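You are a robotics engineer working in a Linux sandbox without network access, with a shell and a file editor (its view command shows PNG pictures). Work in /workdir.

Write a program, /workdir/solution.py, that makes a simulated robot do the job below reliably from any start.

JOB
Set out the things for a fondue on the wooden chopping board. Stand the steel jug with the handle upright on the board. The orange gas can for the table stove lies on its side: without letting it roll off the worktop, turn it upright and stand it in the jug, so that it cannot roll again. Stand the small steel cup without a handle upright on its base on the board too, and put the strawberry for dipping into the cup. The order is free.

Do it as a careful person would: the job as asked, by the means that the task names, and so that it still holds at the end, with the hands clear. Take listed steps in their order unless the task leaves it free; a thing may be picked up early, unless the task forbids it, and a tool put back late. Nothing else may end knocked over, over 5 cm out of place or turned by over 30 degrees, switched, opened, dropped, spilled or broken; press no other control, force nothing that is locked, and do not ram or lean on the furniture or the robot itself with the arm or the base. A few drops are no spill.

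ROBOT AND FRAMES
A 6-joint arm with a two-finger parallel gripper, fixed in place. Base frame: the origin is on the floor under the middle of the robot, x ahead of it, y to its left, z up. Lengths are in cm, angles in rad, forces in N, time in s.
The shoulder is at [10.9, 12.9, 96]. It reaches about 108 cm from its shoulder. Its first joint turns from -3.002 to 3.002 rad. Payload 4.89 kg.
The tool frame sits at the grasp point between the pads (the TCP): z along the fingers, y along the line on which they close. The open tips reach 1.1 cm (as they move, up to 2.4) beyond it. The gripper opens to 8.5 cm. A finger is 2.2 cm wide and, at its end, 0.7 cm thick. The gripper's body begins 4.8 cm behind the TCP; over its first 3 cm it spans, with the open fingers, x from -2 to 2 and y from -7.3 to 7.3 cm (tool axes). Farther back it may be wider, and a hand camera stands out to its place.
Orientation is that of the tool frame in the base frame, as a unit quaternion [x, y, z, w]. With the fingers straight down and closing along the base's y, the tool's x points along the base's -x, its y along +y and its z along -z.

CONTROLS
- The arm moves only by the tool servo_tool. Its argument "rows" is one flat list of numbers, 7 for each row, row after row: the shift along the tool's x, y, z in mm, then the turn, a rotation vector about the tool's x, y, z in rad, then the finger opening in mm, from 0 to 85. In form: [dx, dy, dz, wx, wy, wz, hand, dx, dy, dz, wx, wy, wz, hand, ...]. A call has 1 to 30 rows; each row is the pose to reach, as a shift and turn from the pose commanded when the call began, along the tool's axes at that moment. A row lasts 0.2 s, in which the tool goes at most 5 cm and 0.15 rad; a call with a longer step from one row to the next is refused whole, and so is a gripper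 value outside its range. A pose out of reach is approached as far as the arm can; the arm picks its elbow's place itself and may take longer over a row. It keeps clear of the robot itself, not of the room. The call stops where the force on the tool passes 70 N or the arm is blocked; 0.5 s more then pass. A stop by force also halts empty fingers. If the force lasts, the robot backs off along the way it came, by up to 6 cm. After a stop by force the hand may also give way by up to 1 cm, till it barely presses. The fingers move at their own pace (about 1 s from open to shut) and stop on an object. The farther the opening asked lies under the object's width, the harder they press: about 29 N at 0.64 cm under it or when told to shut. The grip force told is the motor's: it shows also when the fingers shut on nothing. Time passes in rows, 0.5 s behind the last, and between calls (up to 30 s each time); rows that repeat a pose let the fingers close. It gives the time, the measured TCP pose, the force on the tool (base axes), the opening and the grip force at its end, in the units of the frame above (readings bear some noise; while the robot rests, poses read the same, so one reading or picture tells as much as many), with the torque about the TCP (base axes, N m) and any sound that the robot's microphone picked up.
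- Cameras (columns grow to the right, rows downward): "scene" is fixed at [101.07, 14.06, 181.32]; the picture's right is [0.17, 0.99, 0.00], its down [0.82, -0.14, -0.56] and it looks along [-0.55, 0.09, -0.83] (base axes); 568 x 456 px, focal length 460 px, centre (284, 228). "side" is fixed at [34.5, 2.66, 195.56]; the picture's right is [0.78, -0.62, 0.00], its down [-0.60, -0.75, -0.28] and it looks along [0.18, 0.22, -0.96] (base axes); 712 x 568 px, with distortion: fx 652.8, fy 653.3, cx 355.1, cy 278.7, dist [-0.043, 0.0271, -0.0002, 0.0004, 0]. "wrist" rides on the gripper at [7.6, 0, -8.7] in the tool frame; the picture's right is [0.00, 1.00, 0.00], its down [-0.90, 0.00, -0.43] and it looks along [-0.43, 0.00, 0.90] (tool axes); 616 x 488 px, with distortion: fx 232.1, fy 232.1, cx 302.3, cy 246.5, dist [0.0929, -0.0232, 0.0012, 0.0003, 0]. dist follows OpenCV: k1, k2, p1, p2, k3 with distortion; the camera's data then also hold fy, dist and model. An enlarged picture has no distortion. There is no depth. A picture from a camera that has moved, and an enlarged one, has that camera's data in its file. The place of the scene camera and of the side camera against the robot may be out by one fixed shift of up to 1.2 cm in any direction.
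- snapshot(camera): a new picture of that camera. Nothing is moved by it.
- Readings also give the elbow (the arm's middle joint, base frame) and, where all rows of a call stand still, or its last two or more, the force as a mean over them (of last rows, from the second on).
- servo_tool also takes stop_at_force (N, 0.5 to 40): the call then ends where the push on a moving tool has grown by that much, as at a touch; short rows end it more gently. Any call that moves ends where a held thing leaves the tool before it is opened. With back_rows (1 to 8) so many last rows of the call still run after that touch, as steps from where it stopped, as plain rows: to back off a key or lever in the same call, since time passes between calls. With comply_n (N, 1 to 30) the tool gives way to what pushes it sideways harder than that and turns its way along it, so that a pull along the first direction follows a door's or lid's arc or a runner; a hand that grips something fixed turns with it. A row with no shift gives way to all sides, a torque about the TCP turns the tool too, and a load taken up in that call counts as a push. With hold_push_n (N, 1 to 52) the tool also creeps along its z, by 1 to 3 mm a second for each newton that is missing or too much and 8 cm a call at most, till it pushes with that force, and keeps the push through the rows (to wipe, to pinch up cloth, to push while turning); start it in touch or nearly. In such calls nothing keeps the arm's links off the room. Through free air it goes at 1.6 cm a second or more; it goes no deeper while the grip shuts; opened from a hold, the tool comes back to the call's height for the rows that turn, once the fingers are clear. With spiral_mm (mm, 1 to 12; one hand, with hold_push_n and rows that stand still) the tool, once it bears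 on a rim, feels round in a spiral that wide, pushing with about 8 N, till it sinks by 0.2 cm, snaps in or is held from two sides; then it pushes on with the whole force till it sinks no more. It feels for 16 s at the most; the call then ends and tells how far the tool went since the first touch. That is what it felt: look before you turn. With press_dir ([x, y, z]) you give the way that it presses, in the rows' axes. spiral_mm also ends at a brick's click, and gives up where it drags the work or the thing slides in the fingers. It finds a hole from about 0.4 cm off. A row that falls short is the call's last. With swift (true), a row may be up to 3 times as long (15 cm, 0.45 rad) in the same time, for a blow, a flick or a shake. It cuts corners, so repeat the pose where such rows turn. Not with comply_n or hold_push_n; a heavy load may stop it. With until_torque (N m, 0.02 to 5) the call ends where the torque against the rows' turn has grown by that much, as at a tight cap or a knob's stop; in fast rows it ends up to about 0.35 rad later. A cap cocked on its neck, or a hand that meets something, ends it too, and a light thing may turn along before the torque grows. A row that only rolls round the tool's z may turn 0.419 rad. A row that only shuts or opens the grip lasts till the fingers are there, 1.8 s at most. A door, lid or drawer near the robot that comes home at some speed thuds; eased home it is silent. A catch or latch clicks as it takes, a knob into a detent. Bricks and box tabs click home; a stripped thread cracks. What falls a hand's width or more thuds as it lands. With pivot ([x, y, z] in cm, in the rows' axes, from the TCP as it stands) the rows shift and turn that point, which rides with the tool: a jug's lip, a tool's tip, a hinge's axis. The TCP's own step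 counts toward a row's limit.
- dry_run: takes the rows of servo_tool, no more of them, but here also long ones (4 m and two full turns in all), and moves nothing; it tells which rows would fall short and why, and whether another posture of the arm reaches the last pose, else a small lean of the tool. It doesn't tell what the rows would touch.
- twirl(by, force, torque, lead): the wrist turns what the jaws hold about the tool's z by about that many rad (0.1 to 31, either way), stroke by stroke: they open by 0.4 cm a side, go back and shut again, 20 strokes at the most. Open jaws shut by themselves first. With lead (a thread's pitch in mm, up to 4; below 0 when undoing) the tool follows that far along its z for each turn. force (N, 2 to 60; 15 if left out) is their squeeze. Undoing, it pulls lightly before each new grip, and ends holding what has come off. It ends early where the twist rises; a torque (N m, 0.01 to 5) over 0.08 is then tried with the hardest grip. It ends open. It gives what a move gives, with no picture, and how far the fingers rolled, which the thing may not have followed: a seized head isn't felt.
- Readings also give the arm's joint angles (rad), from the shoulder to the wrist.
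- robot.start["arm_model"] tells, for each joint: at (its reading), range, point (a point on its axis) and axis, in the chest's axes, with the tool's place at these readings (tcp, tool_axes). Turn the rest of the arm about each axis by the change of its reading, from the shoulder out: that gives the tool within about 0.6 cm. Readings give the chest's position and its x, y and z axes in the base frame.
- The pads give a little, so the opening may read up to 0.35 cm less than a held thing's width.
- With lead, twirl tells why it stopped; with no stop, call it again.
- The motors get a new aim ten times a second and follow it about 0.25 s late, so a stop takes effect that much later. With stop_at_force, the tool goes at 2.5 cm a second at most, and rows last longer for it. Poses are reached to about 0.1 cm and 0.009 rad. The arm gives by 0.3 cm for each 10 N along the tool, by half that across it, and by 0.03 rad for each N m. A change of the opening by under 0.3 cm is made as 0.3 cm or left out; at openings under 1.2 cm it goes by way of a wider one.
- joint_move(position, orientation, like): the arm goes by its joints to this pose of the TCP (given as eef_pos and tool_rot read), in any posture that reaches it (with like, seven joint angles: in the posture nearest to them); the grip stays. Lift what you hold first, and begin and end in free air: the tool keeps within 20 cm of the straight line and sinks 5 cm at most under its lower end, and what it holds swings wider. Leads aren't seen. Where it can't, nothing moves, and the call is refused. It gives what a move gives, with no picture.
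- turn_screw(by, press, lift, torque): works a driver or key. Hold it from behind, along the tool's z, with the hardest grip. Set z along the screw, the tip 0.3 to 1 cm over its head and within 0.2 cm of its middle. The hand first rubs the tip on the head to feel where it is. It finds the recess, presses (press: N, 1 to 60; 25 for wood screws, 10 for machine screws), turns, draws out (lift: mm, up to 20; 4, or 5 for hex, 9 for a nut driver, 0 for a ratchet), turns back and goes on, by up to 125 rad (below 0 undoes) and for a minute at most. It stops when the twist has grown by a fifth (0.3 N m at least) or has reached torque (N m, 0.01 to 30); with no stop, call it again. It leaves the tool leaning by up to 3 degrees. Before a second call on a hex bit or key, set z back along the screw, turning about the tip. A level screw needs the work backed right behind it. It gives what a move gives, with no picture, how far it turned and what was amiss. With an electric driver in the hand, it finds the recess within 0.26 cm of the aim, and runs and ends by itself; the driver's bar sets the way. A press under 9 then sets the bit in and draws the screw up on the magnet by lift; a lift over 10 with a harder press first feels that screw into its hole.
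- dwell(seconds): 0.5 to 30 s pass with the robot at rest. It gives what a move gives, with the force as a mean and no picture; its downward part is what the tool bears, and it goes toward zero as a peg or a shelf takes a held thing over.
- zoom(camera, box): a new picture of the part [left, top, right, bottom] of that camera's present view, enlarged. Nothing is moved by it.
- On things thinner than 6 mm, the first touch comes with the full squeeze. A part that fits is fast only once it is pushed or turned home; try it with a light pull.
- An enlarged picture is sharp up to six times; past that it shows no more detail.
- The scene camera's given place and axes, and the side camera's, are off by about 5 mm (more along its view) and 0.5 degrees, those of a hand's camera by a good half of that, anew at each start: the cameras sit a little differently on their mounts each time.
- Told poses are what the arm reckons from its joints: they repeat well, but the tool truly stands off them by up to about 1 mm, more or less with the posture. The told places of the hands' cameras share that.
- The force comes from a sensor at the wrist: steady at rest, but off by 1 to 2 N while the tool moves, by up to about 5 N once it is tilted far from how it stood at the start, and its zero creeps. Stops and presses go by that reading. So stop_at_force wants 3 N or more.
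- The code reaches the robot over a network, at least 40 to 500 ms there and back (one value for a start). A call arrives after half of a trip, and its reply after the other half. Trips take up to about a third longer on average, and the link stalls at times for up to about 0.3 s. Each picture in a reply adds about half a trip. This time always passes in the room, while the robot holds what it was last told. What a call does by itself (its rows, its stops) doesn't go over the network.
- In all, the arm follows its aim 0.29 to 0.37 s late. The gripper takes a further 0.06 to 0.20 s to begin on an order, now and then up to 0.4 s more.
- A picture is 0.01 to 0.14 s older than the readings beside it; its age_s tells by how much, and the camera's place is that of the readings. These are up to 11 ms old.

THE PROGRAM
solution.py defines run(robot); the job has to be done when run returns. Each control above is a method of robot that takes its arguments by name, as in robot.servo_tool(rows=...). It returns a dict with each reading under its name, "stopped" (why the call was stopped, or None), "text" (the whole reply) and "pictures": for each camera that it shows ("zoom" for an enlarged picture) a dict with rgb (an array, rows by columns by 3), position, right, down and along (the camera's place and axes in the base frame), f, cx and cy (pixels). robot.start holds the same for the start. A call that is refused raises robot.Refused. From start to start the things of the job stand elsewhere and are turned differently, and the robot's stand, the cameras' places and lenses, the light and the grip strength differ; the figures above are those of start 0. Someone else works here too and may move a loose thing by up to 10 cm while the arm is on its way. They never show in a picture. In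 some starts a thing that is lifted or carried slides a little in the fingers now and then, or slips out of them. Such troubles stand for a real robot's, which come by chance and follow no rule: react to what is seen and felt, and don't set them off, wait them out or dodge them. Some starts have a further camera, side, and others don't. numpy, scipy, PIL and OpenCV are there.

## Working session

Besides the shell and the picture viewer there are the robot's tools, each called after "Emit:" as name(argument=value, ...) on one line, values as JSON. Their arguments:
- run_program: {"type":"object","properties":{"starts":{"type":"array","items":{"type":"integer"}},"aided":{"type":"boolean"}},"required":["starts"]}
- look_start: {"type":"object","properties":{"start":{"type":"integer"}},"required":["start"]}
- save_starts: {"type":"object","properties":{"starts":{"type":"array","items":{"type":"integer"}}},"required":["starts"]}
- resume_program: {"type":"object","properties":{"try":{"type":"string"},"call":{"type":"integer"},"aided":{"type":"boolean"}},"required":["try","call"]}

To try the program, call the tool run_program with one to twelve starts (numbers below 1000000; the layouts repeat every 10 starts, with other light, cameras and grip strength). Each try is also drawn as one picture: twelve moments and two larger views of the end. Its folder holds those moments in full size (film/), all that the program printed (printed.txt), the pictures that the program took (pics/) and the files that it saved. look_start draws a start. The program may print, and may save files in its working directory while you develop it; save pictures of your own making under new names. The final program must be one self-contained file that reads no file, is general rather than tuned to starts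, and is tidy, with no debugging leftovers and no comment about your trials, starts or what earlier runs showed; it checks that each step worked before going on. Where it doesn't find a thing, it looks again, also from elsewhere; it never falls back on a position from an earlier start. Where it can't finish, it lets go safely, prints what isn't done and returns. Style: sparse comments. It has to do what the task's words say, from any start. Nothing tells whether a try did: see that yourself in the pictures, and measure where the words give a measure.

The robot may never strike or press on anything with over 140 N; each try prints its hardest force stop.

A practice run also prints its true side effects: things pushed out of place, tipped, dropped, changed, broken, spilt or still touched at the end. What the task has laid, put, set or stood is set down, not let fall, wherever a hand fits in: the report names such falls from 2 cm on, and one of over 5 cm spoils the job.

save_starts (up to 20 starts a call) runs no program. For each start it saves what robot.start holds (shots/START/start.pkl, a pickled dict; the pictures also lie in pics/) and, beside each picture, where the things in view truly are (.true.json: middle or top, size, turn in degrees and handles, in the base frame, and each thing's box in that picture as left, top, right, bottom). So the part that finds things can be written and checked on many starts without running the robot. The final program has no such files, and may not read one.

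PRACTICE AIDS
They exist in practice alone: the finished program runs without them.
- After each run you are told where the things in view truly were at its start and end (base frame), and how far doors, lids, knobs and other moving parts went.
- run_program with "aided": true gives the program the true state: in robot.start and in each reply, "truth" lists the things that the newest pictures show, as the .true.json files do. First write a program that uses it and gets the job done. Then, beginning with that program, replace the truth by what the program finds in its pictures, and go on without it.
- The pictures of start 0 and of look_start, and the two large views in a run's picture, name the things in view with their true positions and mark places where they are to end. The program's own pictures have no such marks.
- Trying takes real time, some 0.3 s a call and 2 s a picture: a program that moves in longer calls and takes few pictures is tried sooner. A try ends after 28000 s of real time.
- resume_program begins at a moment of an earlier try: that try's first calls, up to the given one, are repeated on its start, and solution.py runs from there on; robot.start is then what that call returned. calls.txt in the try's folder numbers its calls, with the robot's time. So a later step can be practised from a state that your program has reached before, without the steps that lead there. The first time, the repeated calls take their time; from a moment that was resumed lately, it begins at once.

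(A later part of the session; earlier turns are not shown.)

```bash
cd /workdir; wc -l src/*.py; cat src/a_head.py src/b_view.py
```

```text
  133 src/a_head.py
  238 src/b_view.py
  330 src/c_things.py
  115 src/d_arm.py
  586 src/e_job.py
 1402 total
"""Sets out the fondue things on the chopping board: jug, gas can in it, cup, strawberry in it.

Lengths are in cm, angles in rad. A pose is (x, y, z, yaw, tilt): the jaws close along a level
line, the hand camera looks towards yaw, and a positive tilt swings the fingers that way too.
"""
from dataclasses import dataclass, replace
from functools import cached_property
from itertools import product

import cv2
import numpy as np
from scipy.signal import fftconvolve
from scipy.spatial.transform import Rotation

UP = np.array([0.0, 0.0, 1.0])
TAU = 2 * np.pi


@dataclass(frozen=True)
class Shape:
    rim: float
    foot: float
    height: float


JUG = Shape(rim=4.65, foot=4.3, height=12.0)
CUP = Shape(rim=3.47, foot=2.8, height=7.8)
BOWL = Shape(rim=9.75, foot=5.0, height=7.7)
RIM_BEAD, VESSEL_FLOOR = 0.15, 0.4
BOARD_LENGTH, BOARD_WIDTH, BOARD_THICKNESS, BOARD_BEVEL = 45.0, 30.0, 2.5, 0.4
CAN_RADIUS, CAN_LENGTH = 3.2, 18.5
CAN_PROFILE = ([0.0, 15.5, 16.2, 17.0, 17.6, CAN_LENGTH], [3.2, 3.2, 2.9, 1.9, 1.05, 0.4])
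BERRY_RADIUS = 1.4

OPEN = 8.5
MARGIN = 4.0
HIGH_HOVER, LOW_HOVER = 8.0, 1.5
CAN_GRIP = 14.0  # from the can's base, so that the fingers stay above the jug's rim
CAN_HOVER = JUG.height + 2.2
CUP_DIP = 2.85  # how far fingers that hold the strawberry fit into the cup


class Setback(Exception):
    """A step did not go as planned."""


# ---------------------------------------------------------------- geometry

def unit(v):
    return np.asarray(v, float) / np.linalg.norm(v, axis=-1, keepdims=True)


def heading(angle):
    angle = np.asarray(angle, float)
    return np.stack([np.cos(angle), np.sin(angle), np.zeros_like(angle)], -1)


def bearing(v):
    return np.arctan2(v[..., 1], v[..., 0])


def wrap(angle):
    return (angle + np.pi) % TAU - np.pi


def apart(a, b):
    return np.hypot(a[..., 0] - b[..., 0], a[..., 1] - b[..., 1])


def at_height(point, z):
    return np.array([point[0], point[1], z], float)


def turns(count):
    return np.arange(count) * TAU / count


def corner_gap(a, b):
    """Signed distance from a corner, given those from its two faces."""
    return np.hypot(np.maximum(a, 0), np.maximum(b, 0)) + np.minimum(np.maximum(a, b), 0)


def tool_axes(yaw, tilt):
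    ahead, tilt = heading(yaw), np.asarray(tilt, float)[..., None]
    z = ahead * np.sin(tilt) - UP * np.cos(tilt)
    x = -ahead * np.cos(tilt) - UP * np.sin(tilt)
    return np.stack([x, np.cross(z, x), z], -1)


def shifted(pose, shift):
    return pose + np.array([*shift, 0, 0])


def spaced(poses, step, turn=0.12):
    """The straight path through poses, in even steps, without its start."""
    path = []
    for a, b in zip(poses, poses[1:]):
        count = np.ceil(max(np.linalg.norm(b[:3] - a[:3]) / step, np.linalg.norm(b[3:] - a[3:]) / turn) - 1e-3)
        path += [a + (b - a) * (k + 1) / count for k in range(int(count))]
    return np.array(path or [poses[-1]])


def fingertip(opening):
    """How far the tips reach beyond the TCP."""
    return float(np.interp(opening, [0.0, 3.0, 5.0, 6.4, 8.5], [2.4, 2.35, 2.1, 1.8, 1.1]))


def finger_balls(opening):
    """Balls (x, y, z, radius) that fill the fingers and the palm, in the tool frame."""
    half, tip = opening / 2, fingertip(opening)
    one = [(x, half + 0.4, tip - d, 0.45) for x in (-0.7, 0, 0.7) for d in (0.4, 1.2, 2.0, 2.8)]
    one += [(x, half + 0.7, tip - d, 0.6) for x in (-0.3, 0.3) for d in (1.4, 2.4, 3.4)]
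    one += [(x, half + 0.7, tip - 4.7, 0.9) for x in (-1.0, 1.0)]
    one += [(0, (half + 2.3) * (1 - k) + 6.1 * k, tip - 4.9 - 4.8 * k, 0.95) for k in np.linspace(0, 1, 5)]
    for k in (0.33, 0.67):
        one += [(x, (half + 0.7) * (1 - k) + 1.3 * k, (tip - 4.7) * (1 - k) - 8 * k, 1.0) for x in (-1, 1)]
    one = np.array(one + [(0, 1.6, -7.0, 2.4)])
    return np.vstack([one, one * [1, -1, 1, 1]])


def hand_balls(opening):
    body = [(0, 0, z, 4.0) for z in (-11.0, -13.5, -16.0, -19.0)]
    camera = [(7.9, 0, -9.4, 2.3), (5.0, 0, -11.0, 1.3), (-4.3, 0, -9.5, 2.2)]
    return np.vstack([finger_balls(opening), body, camera])


def as_balls(points, radius):
    return np.concatenate([points, np.full_like(points[..., :1], radius)], -1)


def placed(balls, position, axes):
    centres = position[..., None, :] + balls[:, :3] @ np.swapaxes(axes, -1, -2)
    return as_balls(centres, 0) + balls * [0, 0, 0, 1]


# ---------------------------------------------------------------- pictures

class View:
    """A picture with its camera model. Balls in `blockers` hide what lies behind them."""

    def __init__(self, picture, blockers=None):
        self.picture = picture
        self.rgb = np.asarray(picture["rgb"])
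        self.eye = np.asarray(picture["position"], float)
        self.axes = np.column_stack([unit(picture[k]) for k in ("right", "down", "along")])
        self.focal = np.array([picture["f"], picture.get("fy", picture["f"])], float)
        self.centre = np.array([picture["cx"], picture["cy"]], float) - 0.5
        dist = picture.get("dist")
        self.dist = np.zeros(5) if dist is None else np.asarray(dist, float)
        self.blockers = blockers

    def remount(self, mount):
        """Corrects the camera by a shift and a turn along its own axes."""
        self.eye = self.eye + self.axes @ mount[:3]
        self.axes = self.axes @ Rotation.from_rotvec(mount[3:]).as_matrix()
        self.__dict__.pop("clear", None)
        return self

    def as_seen(self, points, mount):
        """Where points would appear to this camera if it truly sat at `mount`."""
        local = (points - self.eye) @ self.axes - mount[:3]
        return self.eye + local @ Rotation.from_rotvec(mount[3:]).as_matrix() @ self.axes.T

    def distort(self, x, y):
        k1, k2, p1, p2, k3 = self.dist
        r = x * x + y * y
        gain = 1 + r * (k1 + r * (k2 + r * k3))
        return (x * gain + 2 * p1 * x * y + p2 * (r + 2 * x * x),
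                y * gain + 2 * p2 * x * y + p1 * (r + 2 * y * y))

    def project(self, points):
        local = (np.asarray(points, float) - self.eye) @ self.axes
        depth = np.maximum(local[..., 2], 1e-3)
        x, y = local[..., 0] / depth, local[..., 1] / depth
        inside = x * x + y * y < 3.2
        x, y = self.distort(np.where(inside, x, 0), np.where(inside, y, 0))
        return np.where(inside[..., None], np.stack([x, y], -1) * self.focal + self.centre, -99.0)

    def rays(self, pixels):
        wanted = (np.asarray(pixels, float) - self.centre) / self.focal
        xy = wanted.copy()
        for _ in range(8):
            xy += wanted - np.stack(self.distort(xy[..., 0], xy[..., 1]), -1)
        return unit(np.concatenate([xy, np.ones_like(xy[..., :1])], -1) @ self.axes.T)

    def on_plane(self, pixels, z):
        rays = self.rays(pixels)
        return self.eye + rays * ((z - self.eye[2]) / rays[..., 2:])

    def sample(self, feature, points):
        """Values of a feature at a 2D array of points, and whether each is in sight."""
        pixels = self.project(points).astype(np.float32)
        values = cv2.remap(getattr(self, feature), pixels, None, cv2.INTER_LINEAR, borderMode=cv2.BORDER_REPLICATE)
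        return values, cv2.remap(self.clear, pixels, None, cv2.INTER_NEAREST) > 0

    def share(self, feature, centre, radius=0.7):
        """The mean of a feature over a small ball."""
        disc = radius * heading(turns(12)) @ self.axes.T
        return float(self.sample(feature, centre + np.array([disc, disc / 2]))[0].mean())

    def trace(self, feature, points, across, reach):
        """How far across each point the nearby bright ridge ("shine") or falling edge lies."""
        pixel = np.linalg.norm(points - self.eye, axis=1) / self.focal[0]
        shifts = np.linspace(-1, 1, 41) * np.maximum(reach, 2.5 * pixel)[:, None]
        width = (1.2 * pixel + (RIM_BEAD if feature == "shine" else 0))[:, None]
        (inner, _), (middle, seen), (outer, _) = (
            self.sample(feature, points[:, None] + (shifts + k * width)[..., None] * across[:, None])
            for k in (-1, 0, 1))
        response = middle - np.maximum(inner, outer) if feature == "shine" else inner - outer
        response = response * seen * np.hanning(61)[10:51] ** 0.5
        near = np.abs(np.arange(41) - response.argmax(1)[:, None]) <= 6
        weights = np.maximum(response - 0.7 * response.max(1, keepdims=True), 0) * near + 1e-9
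        return (weights * shifts).sum(1) / weights.sum(1), response.max(1), seen[:, 12:29].all(1), pixel

    @cached_property
    def clear(self):
        rows, columns = self.rgb.shape[:2]
        mask = np.ones((rows // 4, columns // 4), np.uint8)
        if self.blockers is not None:
            rays = self.rays(np.stack(np.meshgrid(*(np.arange(n) * 4 + 1.5 for n in mask.shape[::-1])), -1))
            offsets = self.blockers[:, :3] - self.eye
            limit = np.sqrt(np.maximum((offsets ** 2).sum(1) - (self.blockers[:, 3] + 0.15) ** 2, 0))
            mask[(rays @ offsets.T > limit).any(-1)] = 0
            mask = cv2.morphologyEx(mask, cv2.MORPH_OPEN, np.ones((5, 5), np.uint8))
        mask = cv2.resize(mask, (columns, rows), interpolation=cv2.INTER_NEAREST)
        mask[[0, 1, -2, -1], :] = mask[:, [0, 1, -2, -1]] = 0
        return mask

    @cached_property
    def smooth(self):
        return cv2.GaussianBlur(self.rgb.astype(np.float32), (0, 0), 0.7)

    @cached_property
    def light(self):
        return np.log(self.smooth.mean(-1) + 25)

    @cached_property
    def shine(self):
        return np.log(self.smooth[..., 1:].mean(-1) + 40)

    @cached_property
    def hsv(self):
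        hue, saturation, value = np.moveaxis(cv2.cvtColor(self.smooth / 255, cv2.COLOR_RGB2HSV), -1, 0)
        return np.where(hue > 300, hue - 360, hue), saturation, value

    def colour(self, low, high, saturation, value):
        h, s, v = self.hsv
        return ((h > low) & (h < high) & (s > saturation) & (v > value)).astype(np.float32)

    @cached_property
    def warmth(self):
        return (self.smooth[..., 0] - self.smooth[..., 2]) / 128

    @cached_property
    def chill(self):
        return -self.warmth

    @cached_property
    def wood(self):
        return np.clip((self.warmth - 0.45) / 0.3, 0, 1) * self.colour(29, 64, 0.3, 0.6)

    @cached_property
    def red(self):
        return self.colour(-20, 14, 0.55, 0.18)

    @cached_property
    def green(self):
        return self.colour(68, 140, 0.45, 0.2)

    @cached_property
    def yellow(self):
        return self.colour(40, 66, 0.25, 0.75)

    @cached_property
    def amber(self):
        return self.colour(18, 40, 0.75, 0.2)

    @cached_property
    def redness(self):
        return (self.smooth[..., 0] - self.smooth[..., 1]) / 80

    @cached_property
    def orange(self):
        """Near 1 on the can, near 0 on the board, the worktop and steel."""
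        red, green, _ = np.moveaxis(self.smooth, -1, 0)
        return np.clip(((red - green) / (red + 20) - 0.21) / 0.09, 0, 1) * self.colour(13, 38, 0.42, 0.3)

    @cached_property
    def bright_orange(self):
        lit = self.orange * np.clip((self.hsv[2] - 0.6) / 0.15, 0, 1)
        return cv2.morphologyEx(lit, cv2.MORPH_CLOSE, np.ones((5, 5), np.uint8))


class Map:
    """A square seen from above, in which several views vote for where a thing is."""

    def __init__(self, centre, half, step=0.25):
        self.step = step
        ticks = np.arange(-half, half + step / 2, step)
        self.points = np.stack(np.meshgrid(centre[0] + ticks, centre[1] + ticks, [0.0]), -1)[:, :, 0]

    def offsets(self, half):
        count = int(np.ceil(half / self.step))
        ticks = np.arange(-count, count + 1) * self.step
        return ticks[None, :] + 1j * ticks[:, None]

    def blend(self, views, z, feature):
        total, count = 0.0, 0.5 if len(views) > 1 else 0.01
        for view in views:
            image, seen = view.sample("light" if feature == "edges" else feature, self.points + z * UP)
            if feature == "edges":
                slope = cv2.Scharr(image, -1, 1, 0, scale=1 / 32) + 1j * cv2.Scharr(image, -1, 0, 1, scale=1 / 32)
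                image = slope ** 2 / (np.abs(slope) ** 2 + (0.14 * self.step) ** 2)
            total, count = total + image * seen, count + seen
        return total / count

    def match(self, image, inside, outside=None):
        kernel = inside / np.abs(inside).sum() - (0 if outside is None else outside / outside.sum())
        return fftconvolve(image, kernel[::-1, ::-1], mode="same").real

    def rings(self, views, z, radius):
        d = self.offsets(radius + 1)
        kernel = np.exp(-((np.abs(d) - radius) / 0.3) ** 2 - 2j * np.angle(d))
        return self.match(self.blend(views, z, "edges"), kernel)

    def discs(self, views, z, feature, radius):
        d = np.abs(self.offsets(radius + 2.2))
        return self.match(self.blend(views, z, feature), d < radius, (d > radius + 0.9) & (d < radius + 2.2))

    def bars(self, views, z, feature, half_length, half_width, count):
        """The best score of a bar at each place, and its direction."""
        image, scores = self.blend(views, z, feature), []
        for angle in turns(count) / 2:
            d = self.offsets(np.hypot(half_length, half_width) + 4) * np.exp(-1j * angle)
            beyond = np.maximum(np.abs(d.real) - half_length, np.abs(d.imag) - half_width)
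            scores.append(self.match(image, beyond < 0, (beyond > 0.5) & (beyond < 2.5)))
        return np.max(scores, 0), np.argmax(scores, 0) * np.pi / count

    def peak(self, scores, z, *extras):
        index = np.unravel_index(np.argmax(scores), scores.shape)
        return (float(scores[index]), self.points[index] + z * UP, *(extra[index] for extra in extras))


def fit(outline, guess, spread, views, feature, reaches=(0.8, 0.4, 0.25), contrast=0.1):
    """Fits the parameters of outline(parameters, view) -> (points, across, used) to edges.

    Gives the parameters and the share of the outline in sight that the pictures bear out.
    """
    guess, spread = np.array(guess, float), np.array(spread, float)
    parameters, support = guess.copy(), 0.0
    for reach in reaches:
        parts = []
        for view in views:
            points, across, used = outline(parameters, view)
            gap, strength, seen, pixel = view.trace(feature, points, across, reach)
            slopes = [((outline(parameters + nudge, view)[0] - points) * across).sum(1) * 100
                      for nudge in np.diag(spread / 100)]
            parts.append(np.column_stack([gap, strength > contrast, pixel, *slopes])[used & seen])
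        table = np.vstack(parts)
        gap, found, pixel, slopes = table[:, 0], table[:, 1], table[:, 2], table[:, 3:]
        if found.sum() < 12:
            return parameters, 0.0
        noise, step = 0.03 + 0.5 * pixel, np.zeros(len(guess))
        for slack in (reach, reach / 2, reach / 4, 0, 0, 0):
            miss = gap - slopes @ step
            weights = found / noise ** 2 / (1 + (miss / (noise + slack)) ** 2) ** 2
            step = np.linalg.solve(slopes.T * weights @ slopes + 4 * np.eye(len(guess)),
                                   slopes.T * weights @ gap + 4 * (guess - parameters) / spread)
        parameters = parameters + step * spread
        support = float((found * (np.abs(gap - slopes @ step) < 0.06 + noise)).sum() / max(len(gap), 30))
    return parameters, support
```

```bash
cd /workdir; cat src/c_things.py
```

```text
def facing(points, tangents, outward, eye):
    """Unit vectors across an outline as the eye sees it, pointing outward."""
    across = unit(np.cross(tangents, eye - points))
    return across * np.where((across * outward).sum(-1, keepdims=True) < 0, -1, 1)


def finger_outline(position, axes, eye):
    """The edges of the wide open pads that stand out against what lies below."""
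    far = [(-1.1, OPEN / 2, z, 0, 0, 1, -1, 0, 0) for z in np.linspace(-2.0, 0.2, 14)]
    end = [(x, OPEN / 2, 1.1, 1, 0, 0, 0, 0, 1) for x in np.linspace(-0.5, 0.5, 10)]
    front = [(0.93, OPEN / 2 + y, 0.99, 0, 1, 0, 0, 0, 1) for y in np.linspace(0.25, 0.55, 6)]
    one = np.array(far + end + front).reshape(-1, 3, 3)
    points, tangents, outward = np.moveaxis(np.vstack([one, one * [1, -1, 1]]) @ axes.T, 1, 0)
    return position + points, facing(position + points, tangents, -outward, eye), np.ones(len(points), bool)


# ---------------------------------------------------------------- things
# As obstacles they are posts (x, y, bottom, top, radius); as loads they are balls.

def post(point, bottom, top, radius):
    return [point[0], point[1], point[2] + bottom, point[2] + top, radius]


@dataclass
class Board:
    centre: np.ndarray  # of the top face
    angle: float

    def inset(self, points):
        """How far points lie inside the edges, seen from above."""
        offsets = points[..., :3] - self.centre
        return -corner_gap(np.abs(offsets @ heading(self.angle)) - BOARD_LENGTH / 2,
                           np.abs(offsets @ heading(self.angle + np.pi / 2)) - BOARD_WIDTH / 2)

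    def outline(self, eye):
        """The top edges whose side faces are turned away from the eye."""
        sides = np.repeat(np.arange(4), 24)
        outward = heading(self.angle + sides * np.pi / 2)
        along, halves = np.cross(UP, outward), np.array([BOARD_LENGTH, BOARD_WIDTH]) / 2
        points = self.centre + outward * (halves[sides % 2, None] - BOARD_BEVEL) - BOARD_BEVEL * UP
        points = points + along * (halves[1 - sides % 2] * np.tile(np.linspace(-0.92, 0.92, 24), 4))[:, None]
        across = facing(points, along, outward, eye)
        return points + BOARD_BEVEL * across, across, ((eye - points) * outward).sum(1) < 0


@dataclass
class Vessel:
    shape: Shape
    foot: np.ndarray
    votes: np.ndarray = None  # for each way that a handle may point

    @property
    def handle(self):
        return None if self.votes is None else turns(len(self.votes))[self.votes.argmax()]

    @property
    def centre(self):
        return self.foot + UP * self.shape.height / 2

    @property
    def top(self):
        return self.foot[2] + self.shape.height

    def outline(self, eye, beyond=0.0):
        spokes = heading(turns(72))
        points = at_height(self.foot, self.top - RIM_BEAD) + self.shape.rim * spokes
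        across = facing(points, np.cross(UP, spokes), spokes, eye)
        return points + beyond * across, across, np.ones(72, bool)

    def handle_votes(self, views):
        """How clearly edges run outward from the rim, all the way round."""
        area, angles = Map(self.foot, 9, 0.125), turns(120)
        edges, d = area.blend(views, self.top - 1.6, "edges"), area.offsets(9)
        votes = []
        for angle in angles:
            local = d * np.exp(-1j * angle)
            bar = (np.abs(local.real - 6.5) < 1.3) & (np.abs(local.imag) < 0.7)
            votes.append(-(edges[bar] * np.exp(-2j * angle)).real.mean())
        return np.array(votes) * np.sqrt(len(views))

    def moved(self, foot, turn):
        votes = None if self.votes is None else np.roll(self.votes, round(turn / TAU * len(self.votes)))
        return Vessel(self.shape, foot, votes)

    def shows_red(self, view):
        """Whether the strawberry, or its image in the steel, is seen through the mouth."""
        mouth = at_height(self.foot, self.top)
        values, seen = view.sample("red", mouth + np.linspace(0.5, 3.0, 6)[:, None, None] * heading(turns(24)))
        return unit(view.eye - mouth)[2] > 0.8 and (values * seen).mean() > 0.06

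    def posts(self):
        shape = self.shape
        count = int(np.ceil((shape.rim - shape.foot) / 0.6))
        return [post(self.foot, shape.height * k / count, shape.height * (k + 1) / count,
                     shape.foot + RIM_BEAD + (shape.rim - shape.foot) * (k + 1) / count) for k in range(count)]

    def handle_posts(self):
        if self.handle is None:
            return []
        return [post(self.foot + r * heading(self.handle), 1, self.shape.height - 1, 0.9) for r in (5.6, 6.8, 8.0)]

    def balls(self):
        shape = self.shape
        points = [self.foot + UP * shape.height * k + heading(turns(12)) * (shape.foot * (1 - k) + shape.rim * k)
                  for k in (0, 0.5, 1)]
        if self.handle is not None:
            points.append([self.foot + 8.5 * heading(self.handle) + UP * z for z in (2.0, 6.0, 10.5)])
        return as_balls(np.vstack(points), 0)


@dataclass
class Can:
    base: np.ndarray
    axis: np.ndarray

    @property
    def centre(self):
        return self.base + self.axis * CAN_LENGTH / 2

    @property
    def standing(self):
        return self.axis[2] > 0.7

    def spokes(self, count):
        first = unit(np.cross(self.axis, [0.48, 0.6, 0.64]))
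        return heading(turns(count)) @ np.array([first, np.cross(self.axis, first), self.axis])

    def outline(self, eye, above=-np.inf):
        along = np.concatenate([np.linspace(0.8, 15, 20), np.linspace(15.8, 18.3, 10)])
        radius = np.interp(along, *CAN_PROFILE)
        slope = (np.interp(along + 0.1, *CAN_PROFILE) - np.interp(along - 0.1, *CAN_PROFILE)) / 0.2
        height = (eye - self.base) @ self.axis
        toward = eye - self.base - height * self.axis
        cosine = (radius + slope * (height - along)) / np.linalg.norm(toward)
        near = np.clip(cosine, -1, 1)[:, None]
        parts = []
        for sign in (-1, 1):
            spokes = near * unit(toward) + sign * np.sqrt(1 - near ** 2) * unit(np.cross(self.axis, toward))
            parts.append((self.base + along[:, None] * self.axis + radius[:, None] * spokes,
                          unit(spokes - slope[:, None] * self.axis), np.abs(cosine) < 0.98))
        spokes = self.spokes(36)
        rim = self.base + (CAN_RADIUS - 0.1) * spokes
        parts.append((rim, facing(rim, np.cross(self.axis, spokes), spokes - self.axis, eye),
                      (((eye - rim) * spokes).sum(1) > 0) == (height > 0)))
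        shoulder = self.base + 15.7 * self.axis + (CAN_RADIUS - 0.08) * spokes
        parts.append((shoulder, facing(shoulder, np.cross(self.axis, spokes), spokes, eye),
                      (((eye - shoulder) * spokes).sum(1) < 0) & (unit(eye - shoulder) @ self.axis > 0.85)))
        points, across, used = (np.concatenate(part) for part in zip(*parts))
        return points, across, used & (points[:, 2] > above)

    def core(self):
        return self.base + np.linspace(2.0, 15.3, 10)[:, None] * self.axis

    def posts(self):
        return [post(point, -CAN_RADIUS, CAN_RADIUS, CAN_RADIUS) for point in self.core()]

    def balls(self):
        rim = self.base + CAN_RADIUS * self.spokes(12)
        return np.vstack([as_balls(self.core()[1:], CAN_RADIUS), as_balls(rim, 0)])


@dataclass
class Berry:
    centre: np.ndarray
    angle: float = 0.0  # of its long axis

    def askew(self, yaw):
        return abs(np.sin(yaw - self.angle))

    def posts(self):
        return [post(self.centre, -BERRY_RADIUS, BERRY_RADIUS, 1.8)]

    def balls(self):
        return as_balls(self.centre[None], BERRY_RADIUS)


def berry_pixels(view, centre):
    """The red and the green pixels of the fruit that lies at about `centre`."""
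    reach = 2.6 * view.focal[0] / np.linalg.norm(centre - view.eye)
    window = np.zeros(view.rgb.shape[:2], np.uint8)
    cv2.circle(window, tuple(int(v) for v in view.project(centre)), int(1.2 * reach), 1, -1)
    fruit = ((view.red + view.green) * window).astype(np.uint8)
    count, labels, stats, _ = cv2.connectedComponentsWithStats(
        cv2.morphologyEx(fruit, cv2.MORPH_CLOSE, np.ones((5, 5), np.uint8)))
    blob = labels == (1 + stats[1:, cv2.CC_STAT_AREA].argmax() if count > 1 else -1)
    return (np.argwhere(blob * colour)[:, ::-1] for colour in (view.red, view.green))


def measure_berry(view, centre):
    red, green = berry_pixels(view, centre)
    if len(red) < 12 or not view.sample("red", centre + heading(turns(8))[None])[1].all():
        return None
    pixels = np.vstack([red, green])
    middle, size, _ = cv2.minAreaRect(view.on_plane(pixels, centre[2])[:, :2].astype(np.float32))
    if not 2.0 < min(size) < 3.8:
        return None
    centre = at_height(middle, centre[2])
    if len(green) > 0.05 * len(red):
        return Berry(centre, bearing(view.on_plane(green, centre[2] + 0.3).mean(0) - centre))
    rays = view.rays(pixels)
    sight = rays.mean(0)
    longest = np.linalg.svd(rays - sight, full_matrices=False)[2][0]
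    return Berry(centre, bearing(longest - sight * longest[2] / sight[2]))


class Scene:
    """What is known of the board, the things of the job and the clutter around them."""

    def __init__(self, board):
        self.board = board
        self.things = dict.fromkeys(("jug", "can", "cup", "berry"))
        self.clutter = []

    @property
    def worktop(self):
        return self.board.centre[2] - BOARD_THICKNESS

    def levels(self, area):
        """The worktop's and the board's height, each with the places where things rest on it."""
        inset = self.board.inset(area.points)
        both = (self.worktop, inset < 0), (self.board.centre[2], inset > 0)
        return [(level, there) for level, there in both if there.any()]

    def find(self, name, views, centre, half):
        if name in ("jug", "cup"):
            found = self.find_vessel(JUG if name == "jug" else CUP, views, Map(centre, half))
        elif name == "can":
            found = self.find_can(views, Map(centre, half + 10, 0.5))
        else:
            found = self.find_berry(views, Map(centre, half))
        return max(found, key=lambda pair: pair[0])[1] if found else None

    def find_vessel(self, shape, views, area):
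        found = []
        for level, there in self.levels(area):
            score, foot = area.peak(area.rings(views, level + shape.height - RIM_BEAD, shape.rim) * there, level)
            grey = 0.0
            if level > self.worktop:
                foot, grey = fit(lambda p, view: Vessel(shape, p).outline(view.eye, RIM_BEAD),
                                 foot, [0.5, 0.5, 0.1], views, "chill", (0.5, 0.3), 0.15)
            foot, bright = fit(lambda p, view: Vessel(shape, p).outline(view.eye),
                               foot, [0.5, 0.5, 0.1], views, "shine", (0.3,) if grey > 0.5 else (0.5, 0.3), 0.04)
            support = max(grey, bright)
            if support > 0.3 and score + support > 0.75:
                found.append((score + support, Vessel(shape, foot)))
        return found

    def find_can(self, views, area):
        found = []
        for level, there in self.levels(area):
            def lying(p):
                axis = heading(p[3]) * np.cos(p[4]) + UP * np.sin(p[4])
                return Can(p[:3] - axis * CAN_LENGTH / 2, axis)

            def standing(p):
                return Can(at_height(p, level + VESSEL_FLOOR / 2), unit([p[2], p[3], 1]))

            scores, angles = area.bars(views, level + CAN_RADIUS, "bright_orange", 8.6, 3.0, 18)
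            score, centre, angle = area.peak(scores * there, level + CAN_RADIUS, angles)
            for way in (angle, angle + np.pi) if score > 0.25 else ():
                guess = [*(centre + 0.6 * heading(way)), way, 0]
                p, support = fit(lambda p, view: lying(p).outline(view.eye), guess, [1.5, 1.5, 0.15, 0.2, 0.02],
                                 views, "redness", (1.4, 0.7, 0.3), 0.12)
                found.append((support, lying(p)))
            score, centre = area.peak(area.discs(views, level + 15, "bright_orange", 2.8) * there, level)
            if score > 0.25:
                p, support = fit(lambda p, view: standing(p).outline(view.eye, level + JUG.height),
                                 [*centre[:2], 0, 0], [1.5, 1.5, 0.02, 0.02], views, "redness", (1.4, 0.7, 0.3), 0.12)
                found.append((support, standing(p)))
        known = self.things["can"]
        return [(support + 0.1 * (known is not None and np.linalg.norm(can.base - known.base) < 3), can)
                for support, can in found if support > 0.55]

    def find_berry(self, views, area):
        found, cup = [], self.things["cup"]
        if cup is not None and any(cup.shows_red(view) for view in views):
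            found.append((1.0, Berry(cup.foot + (VESSEL_FLOOR + BERRY_RADIUS) * UP)))
        for level, there in self.levels(area):
            z = level + BERRY_RADIUS
            score, centre = area.peak(area.discs(views, z, "red", 1.3) * there, z)
            for view in sorted(views, key=lambda v: np.linalg.norm(v.eye - centre)) if score > 0.35 else ():
                berry = measure_berry(view, centre)
                if berry is not None:
                    found.append((score, berry))
                    break
        return found

    def find_clutter(self, views, centre, half):
        area, level = Map(centre, half), self.worktop
        self.clutter = []
        score, foot = area.peak(area.rings(views, level + BOWL.height - 0.1, BOWL.rim), level)
        if score > 0.25:
            self.clutter += Vessel(BOWL, foot).posts()
        score, foot = area.peak(area.discs(views, level + 11.8, "wood", 6.0), level)
        if score > 0.45:
            self.clutter.append(post(foot, 0, 12, 6.3))
        oil = area.discs(views, level + 22.5, "yellow", 1.5) * (area.discs(views, level + 16, "amber", 2.0) > 0.2)
        for scores, height in ((oil, 23), (area.discs(views, level + 18.3, "red", 1.5), 20)):
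            score, foot = area.peak(scores, level)
            if score > 0.3:
                self.clutter += [post(foot, 0, height - 5, 3.3), post(foot, height - 5, height, 2.2)]

    def gaps(self, balls, skip=()):
        """The room left around each set of balls. Height above board and worktop counts extra."""
        posts = list(self.clutter)
        for name, thing in self.things.items():
            if thing is not None:
                posts += [] if name in skip else thing.posts()
                posts += thing.handle_posts() if name == "jug" else []
        z, radius = balls[..., 2], balls[..., 3]
        gaps = np.minimum(1.6 * (z - radius - self.worktop),
                          corner_gap(-self.board.inset(balls) - radius, 1.6 * (z - radius - self.board.centre[2])))
        for x, y, bottom, top, girth in posts:
            gaps = np.minimum(gaps, corner_gap(apart(balls, np.array([x, y])) - girth,
                                               np.maximum(z - top, bottom - z)) - radius)
        return gaps.min(-1)


def find_board(views, around):
    area = Map(around, 50, 1.0)
    peaks = []
    for z in around[2] + np.arange(-15, 16, 3):
        scores, angles = area.bars(views, z, "wood", BOARD_LENGTH / 2, BOARD_WIDTH / 2, 24)
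        peaks.append(area.peak(scores, z, angles))
    _, centre, angle = max(peaks, key=lambda peak: peak[0])
    p, support = fit(lambda p, view: Board(p[:3], p[3]).outline(view.eye),
                     [*centre, angle], [3, 3, 4, 0.1], views, "warmth", (3, 1.5, 0.7, 0.4))
    return Board(p[:3], p[3]) if support > 0.6 else None
```

```bash
cd /workdir; cat src/d_arm.py
```

```text
# ---------------------------------------------------------------- the arm

class Arm:
    def __init__(self, robot):
        self.robot = robot
        self.read(robot.start)
        self.grip = OPEN
        self.mount = np.zeros(6)
        model = robot.start["arm_model"]
        points, axes = np.array(model["point"], float), np.array(model["axis"], float)
        self.base = points[0] + robot.start["chest position"]
        self.upper, self.fore = (np.linalg.norm(np.cross(points[b] - points[a], axes[1])) for a, b in ((1, 3), (3, 4)))
        self.offset = (points[5] - points[0]) @ axes[1]
        self.link = (points[6] - points[5]) @ unit(np.cross(axes[6], axes[1]))
        self.hand = (np.array(model["tcp"]) - points[5]) @ axes[6]

    def read(self, reading):
        self.reading = reading
        self.position = np.array(reading["eef_pos"], float)
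        self.axes = Rotation.from_quat(reading["tool_rot"]).as_matrix()
        self.opening = reading["opening"]

    @property
    def pose(self):
        yaw = bearing(self.axes[:, 1]) - np.pi / 2
        return self.posed(self.position, yaw, np.arctan2(self.axes[:, 2] @ heading(yaw), -self.axes[2, 2]))

    def azimuth(self, point):
        return bearing(point[:3] - self.base)

    def posed(self, position, yaw, tilt=0.0):
        """A pose whose yaw is counted so that no move winds the wrist through its stop."""
        neutral = self.azimuth(position) - np.arcsin(min(self.offset / apart(position, self.base), 1))
        return np.array([*position, neutral + wrap(yaw - neutral), tilt])

    def posture(self, poses):
        """Whether poses are well within reach, and balls that fill the arm there."""
        axes = tool_axes(poses[:, 3], poses[:, 4])
        wrist = poses[:, :3] - self.hand * axes[..., 2] - self.base
        radius = np.hypot(wrist[:, 0], wrist[:, 1])
        side = heading(bearing(wrist) - np.arcsin(np.minimum(self.offset / radius, 1)) + np.pi / 2)
        link = np.cross(axes[..., 2], side)
        end = wrist - self.link * unit(link) - self.offset * side
        span = np.linalg.norm(end, axis=1, keepdims=True)
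        roll = np.arctan2((side * axes[..., 0]).sum(1), (side * axes[..., 1]).sum(1))
        along = (span ** 2 + self.upper ** 2 - self.fore ** 2) / (2 * span)
        elbow = (along * end + np.sqrt(np.maximum(self.upper ** 2 - along ** 2, 0)) * np.cross(end, side)) / span
        reached = (span[:, 0] > 24) & (span[:, 0] < self.upper + self.fore - 1.3) & (radius > self.offset + 8)
        swing = (side * axes[..., 2]).sum(1)
        free_wrist = (np.abs(roll) < 2.7) & (swing > -0.78) & (swing < 0.9)
        clear_of_mast = (elbow[:, 0] > 6) | (elbow[:, 1] > -7.5)
        centres = [wrist, wrist + 4 * axes[..., 2], end + self.offset * side, end + self.offset * side / 2]
        centres += [elbow + (end - elbow) * k for k in np.linspace(0, 1, 6)]
        centres += [elbow * k + self.offset * side for k in (0.6, 0.8, 1.0)]
        return reached & free_wrist & clear_of_mast, as_balls(self.base + np.stack(centres, 1), 5.5)

    def raised(self, pose, height):
        """The pose lifted towards a height, as far as the arm reaches."""
        ladder = np.array([shifted(pose, UP * rise) for rise in np.linspace(0, max(height - pose[2], 0), 20)])
        able = np.append(self.posture(ladder)[0], False)
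        return ladder[np.argmax(able[:-1] & ~able[1:])]

    def servo(self, poses, **options):
        turned = Rotation.from_matrix(self.axes.T @ tool_axes(poses[:, 3], poses[:, 4])).as_rotvec()
        rows = np.column_stack([(poses[:, :3] - self.position) @ self.axes * 10, turned, [self.grip * 10] * len(poses)])
        self.read(self.robot.servo_tool(rows=np.vstack([rows, rows[-1]]).ravel().tolist(), **options))
        return self.reading["stopped"]

    def move(self, *poses, step=4.0, touch=None):
        """Goes through the poses. Gives "touch" or "slip" if that ended the move early."""
        options = {} if touch is None else {"stop_at_force": touch}
        path = spaced([self.pose, *poses], step)
        parts = [path[first:first + 24] for first in range(0, len(path), 24)]
        for part in parts + [path[-1:]]:
            if part is not parts[0] and len(part) == 1 and self.is_at(part[0], 0.15, 0.02):
                continue
            if np.linalg.norm(part[0, :3] - self.position) > 4.8 or np.abs(part[0] - self.pose)[3:].max() > 0.14:
                break
            stopped = self.servo(part, **options)
            if stopped and "held thing" in stopped:
                return "slip"
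            if stopped and touch is not None:
                return "touch"
            if stopped:
                raise Setback(stopped)
        if not self.is_at(path[-1], 0.5):
            raise Setback("the arm fell short of a pose")
        return None

    def is_at(self, pose, distance, angle=0.05):
        error = self.pose - pose
        return np.linalg.norm(error[:3]) < distance and np.abs(error[3:]).max() < angle

    def set_grip(self, opening, rows=2):
        self.grip = opening
        self.read(self.robot.servo_tool(rows=[0, 0, 0, 0, 0, 0, float(opening) * 10] * rows))

    def squeeze(self):
        forces = [self.robot.dwell(seconds=0.5)["gripper_force"] for _ in range(3)]
        return np.mean(forces + [self.reading["gripper_force"]])

    def look(self, hidden=None):
        """A picture from the hand. `hidden` are balls in the tool frame that block its view."""
        balls = finger_balls(self.opening) if hidden is None else hidden
        picture = self.robot.snapshot(camera="wrist")["pictures"]["wrist"]
        return View(picture, placed(balls, self.position, self.axes)).remount(self.mount)

    def look_closely(self, view, point, half):
        column, row = view.project(point)
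        reach = half * view.focal[0] / np.linalg.norm(point - view.eye)
        box = np.clip([column - reach, row - reach, column + reach, row + reach], 0, view.rgb.shape[1::-1] * 2)
        picture = self.robot.zoom(camera="wrist", box=[int(v) for v in box])["pictures"]["zoom"]
        return View(picture).remount(self.mount)
```

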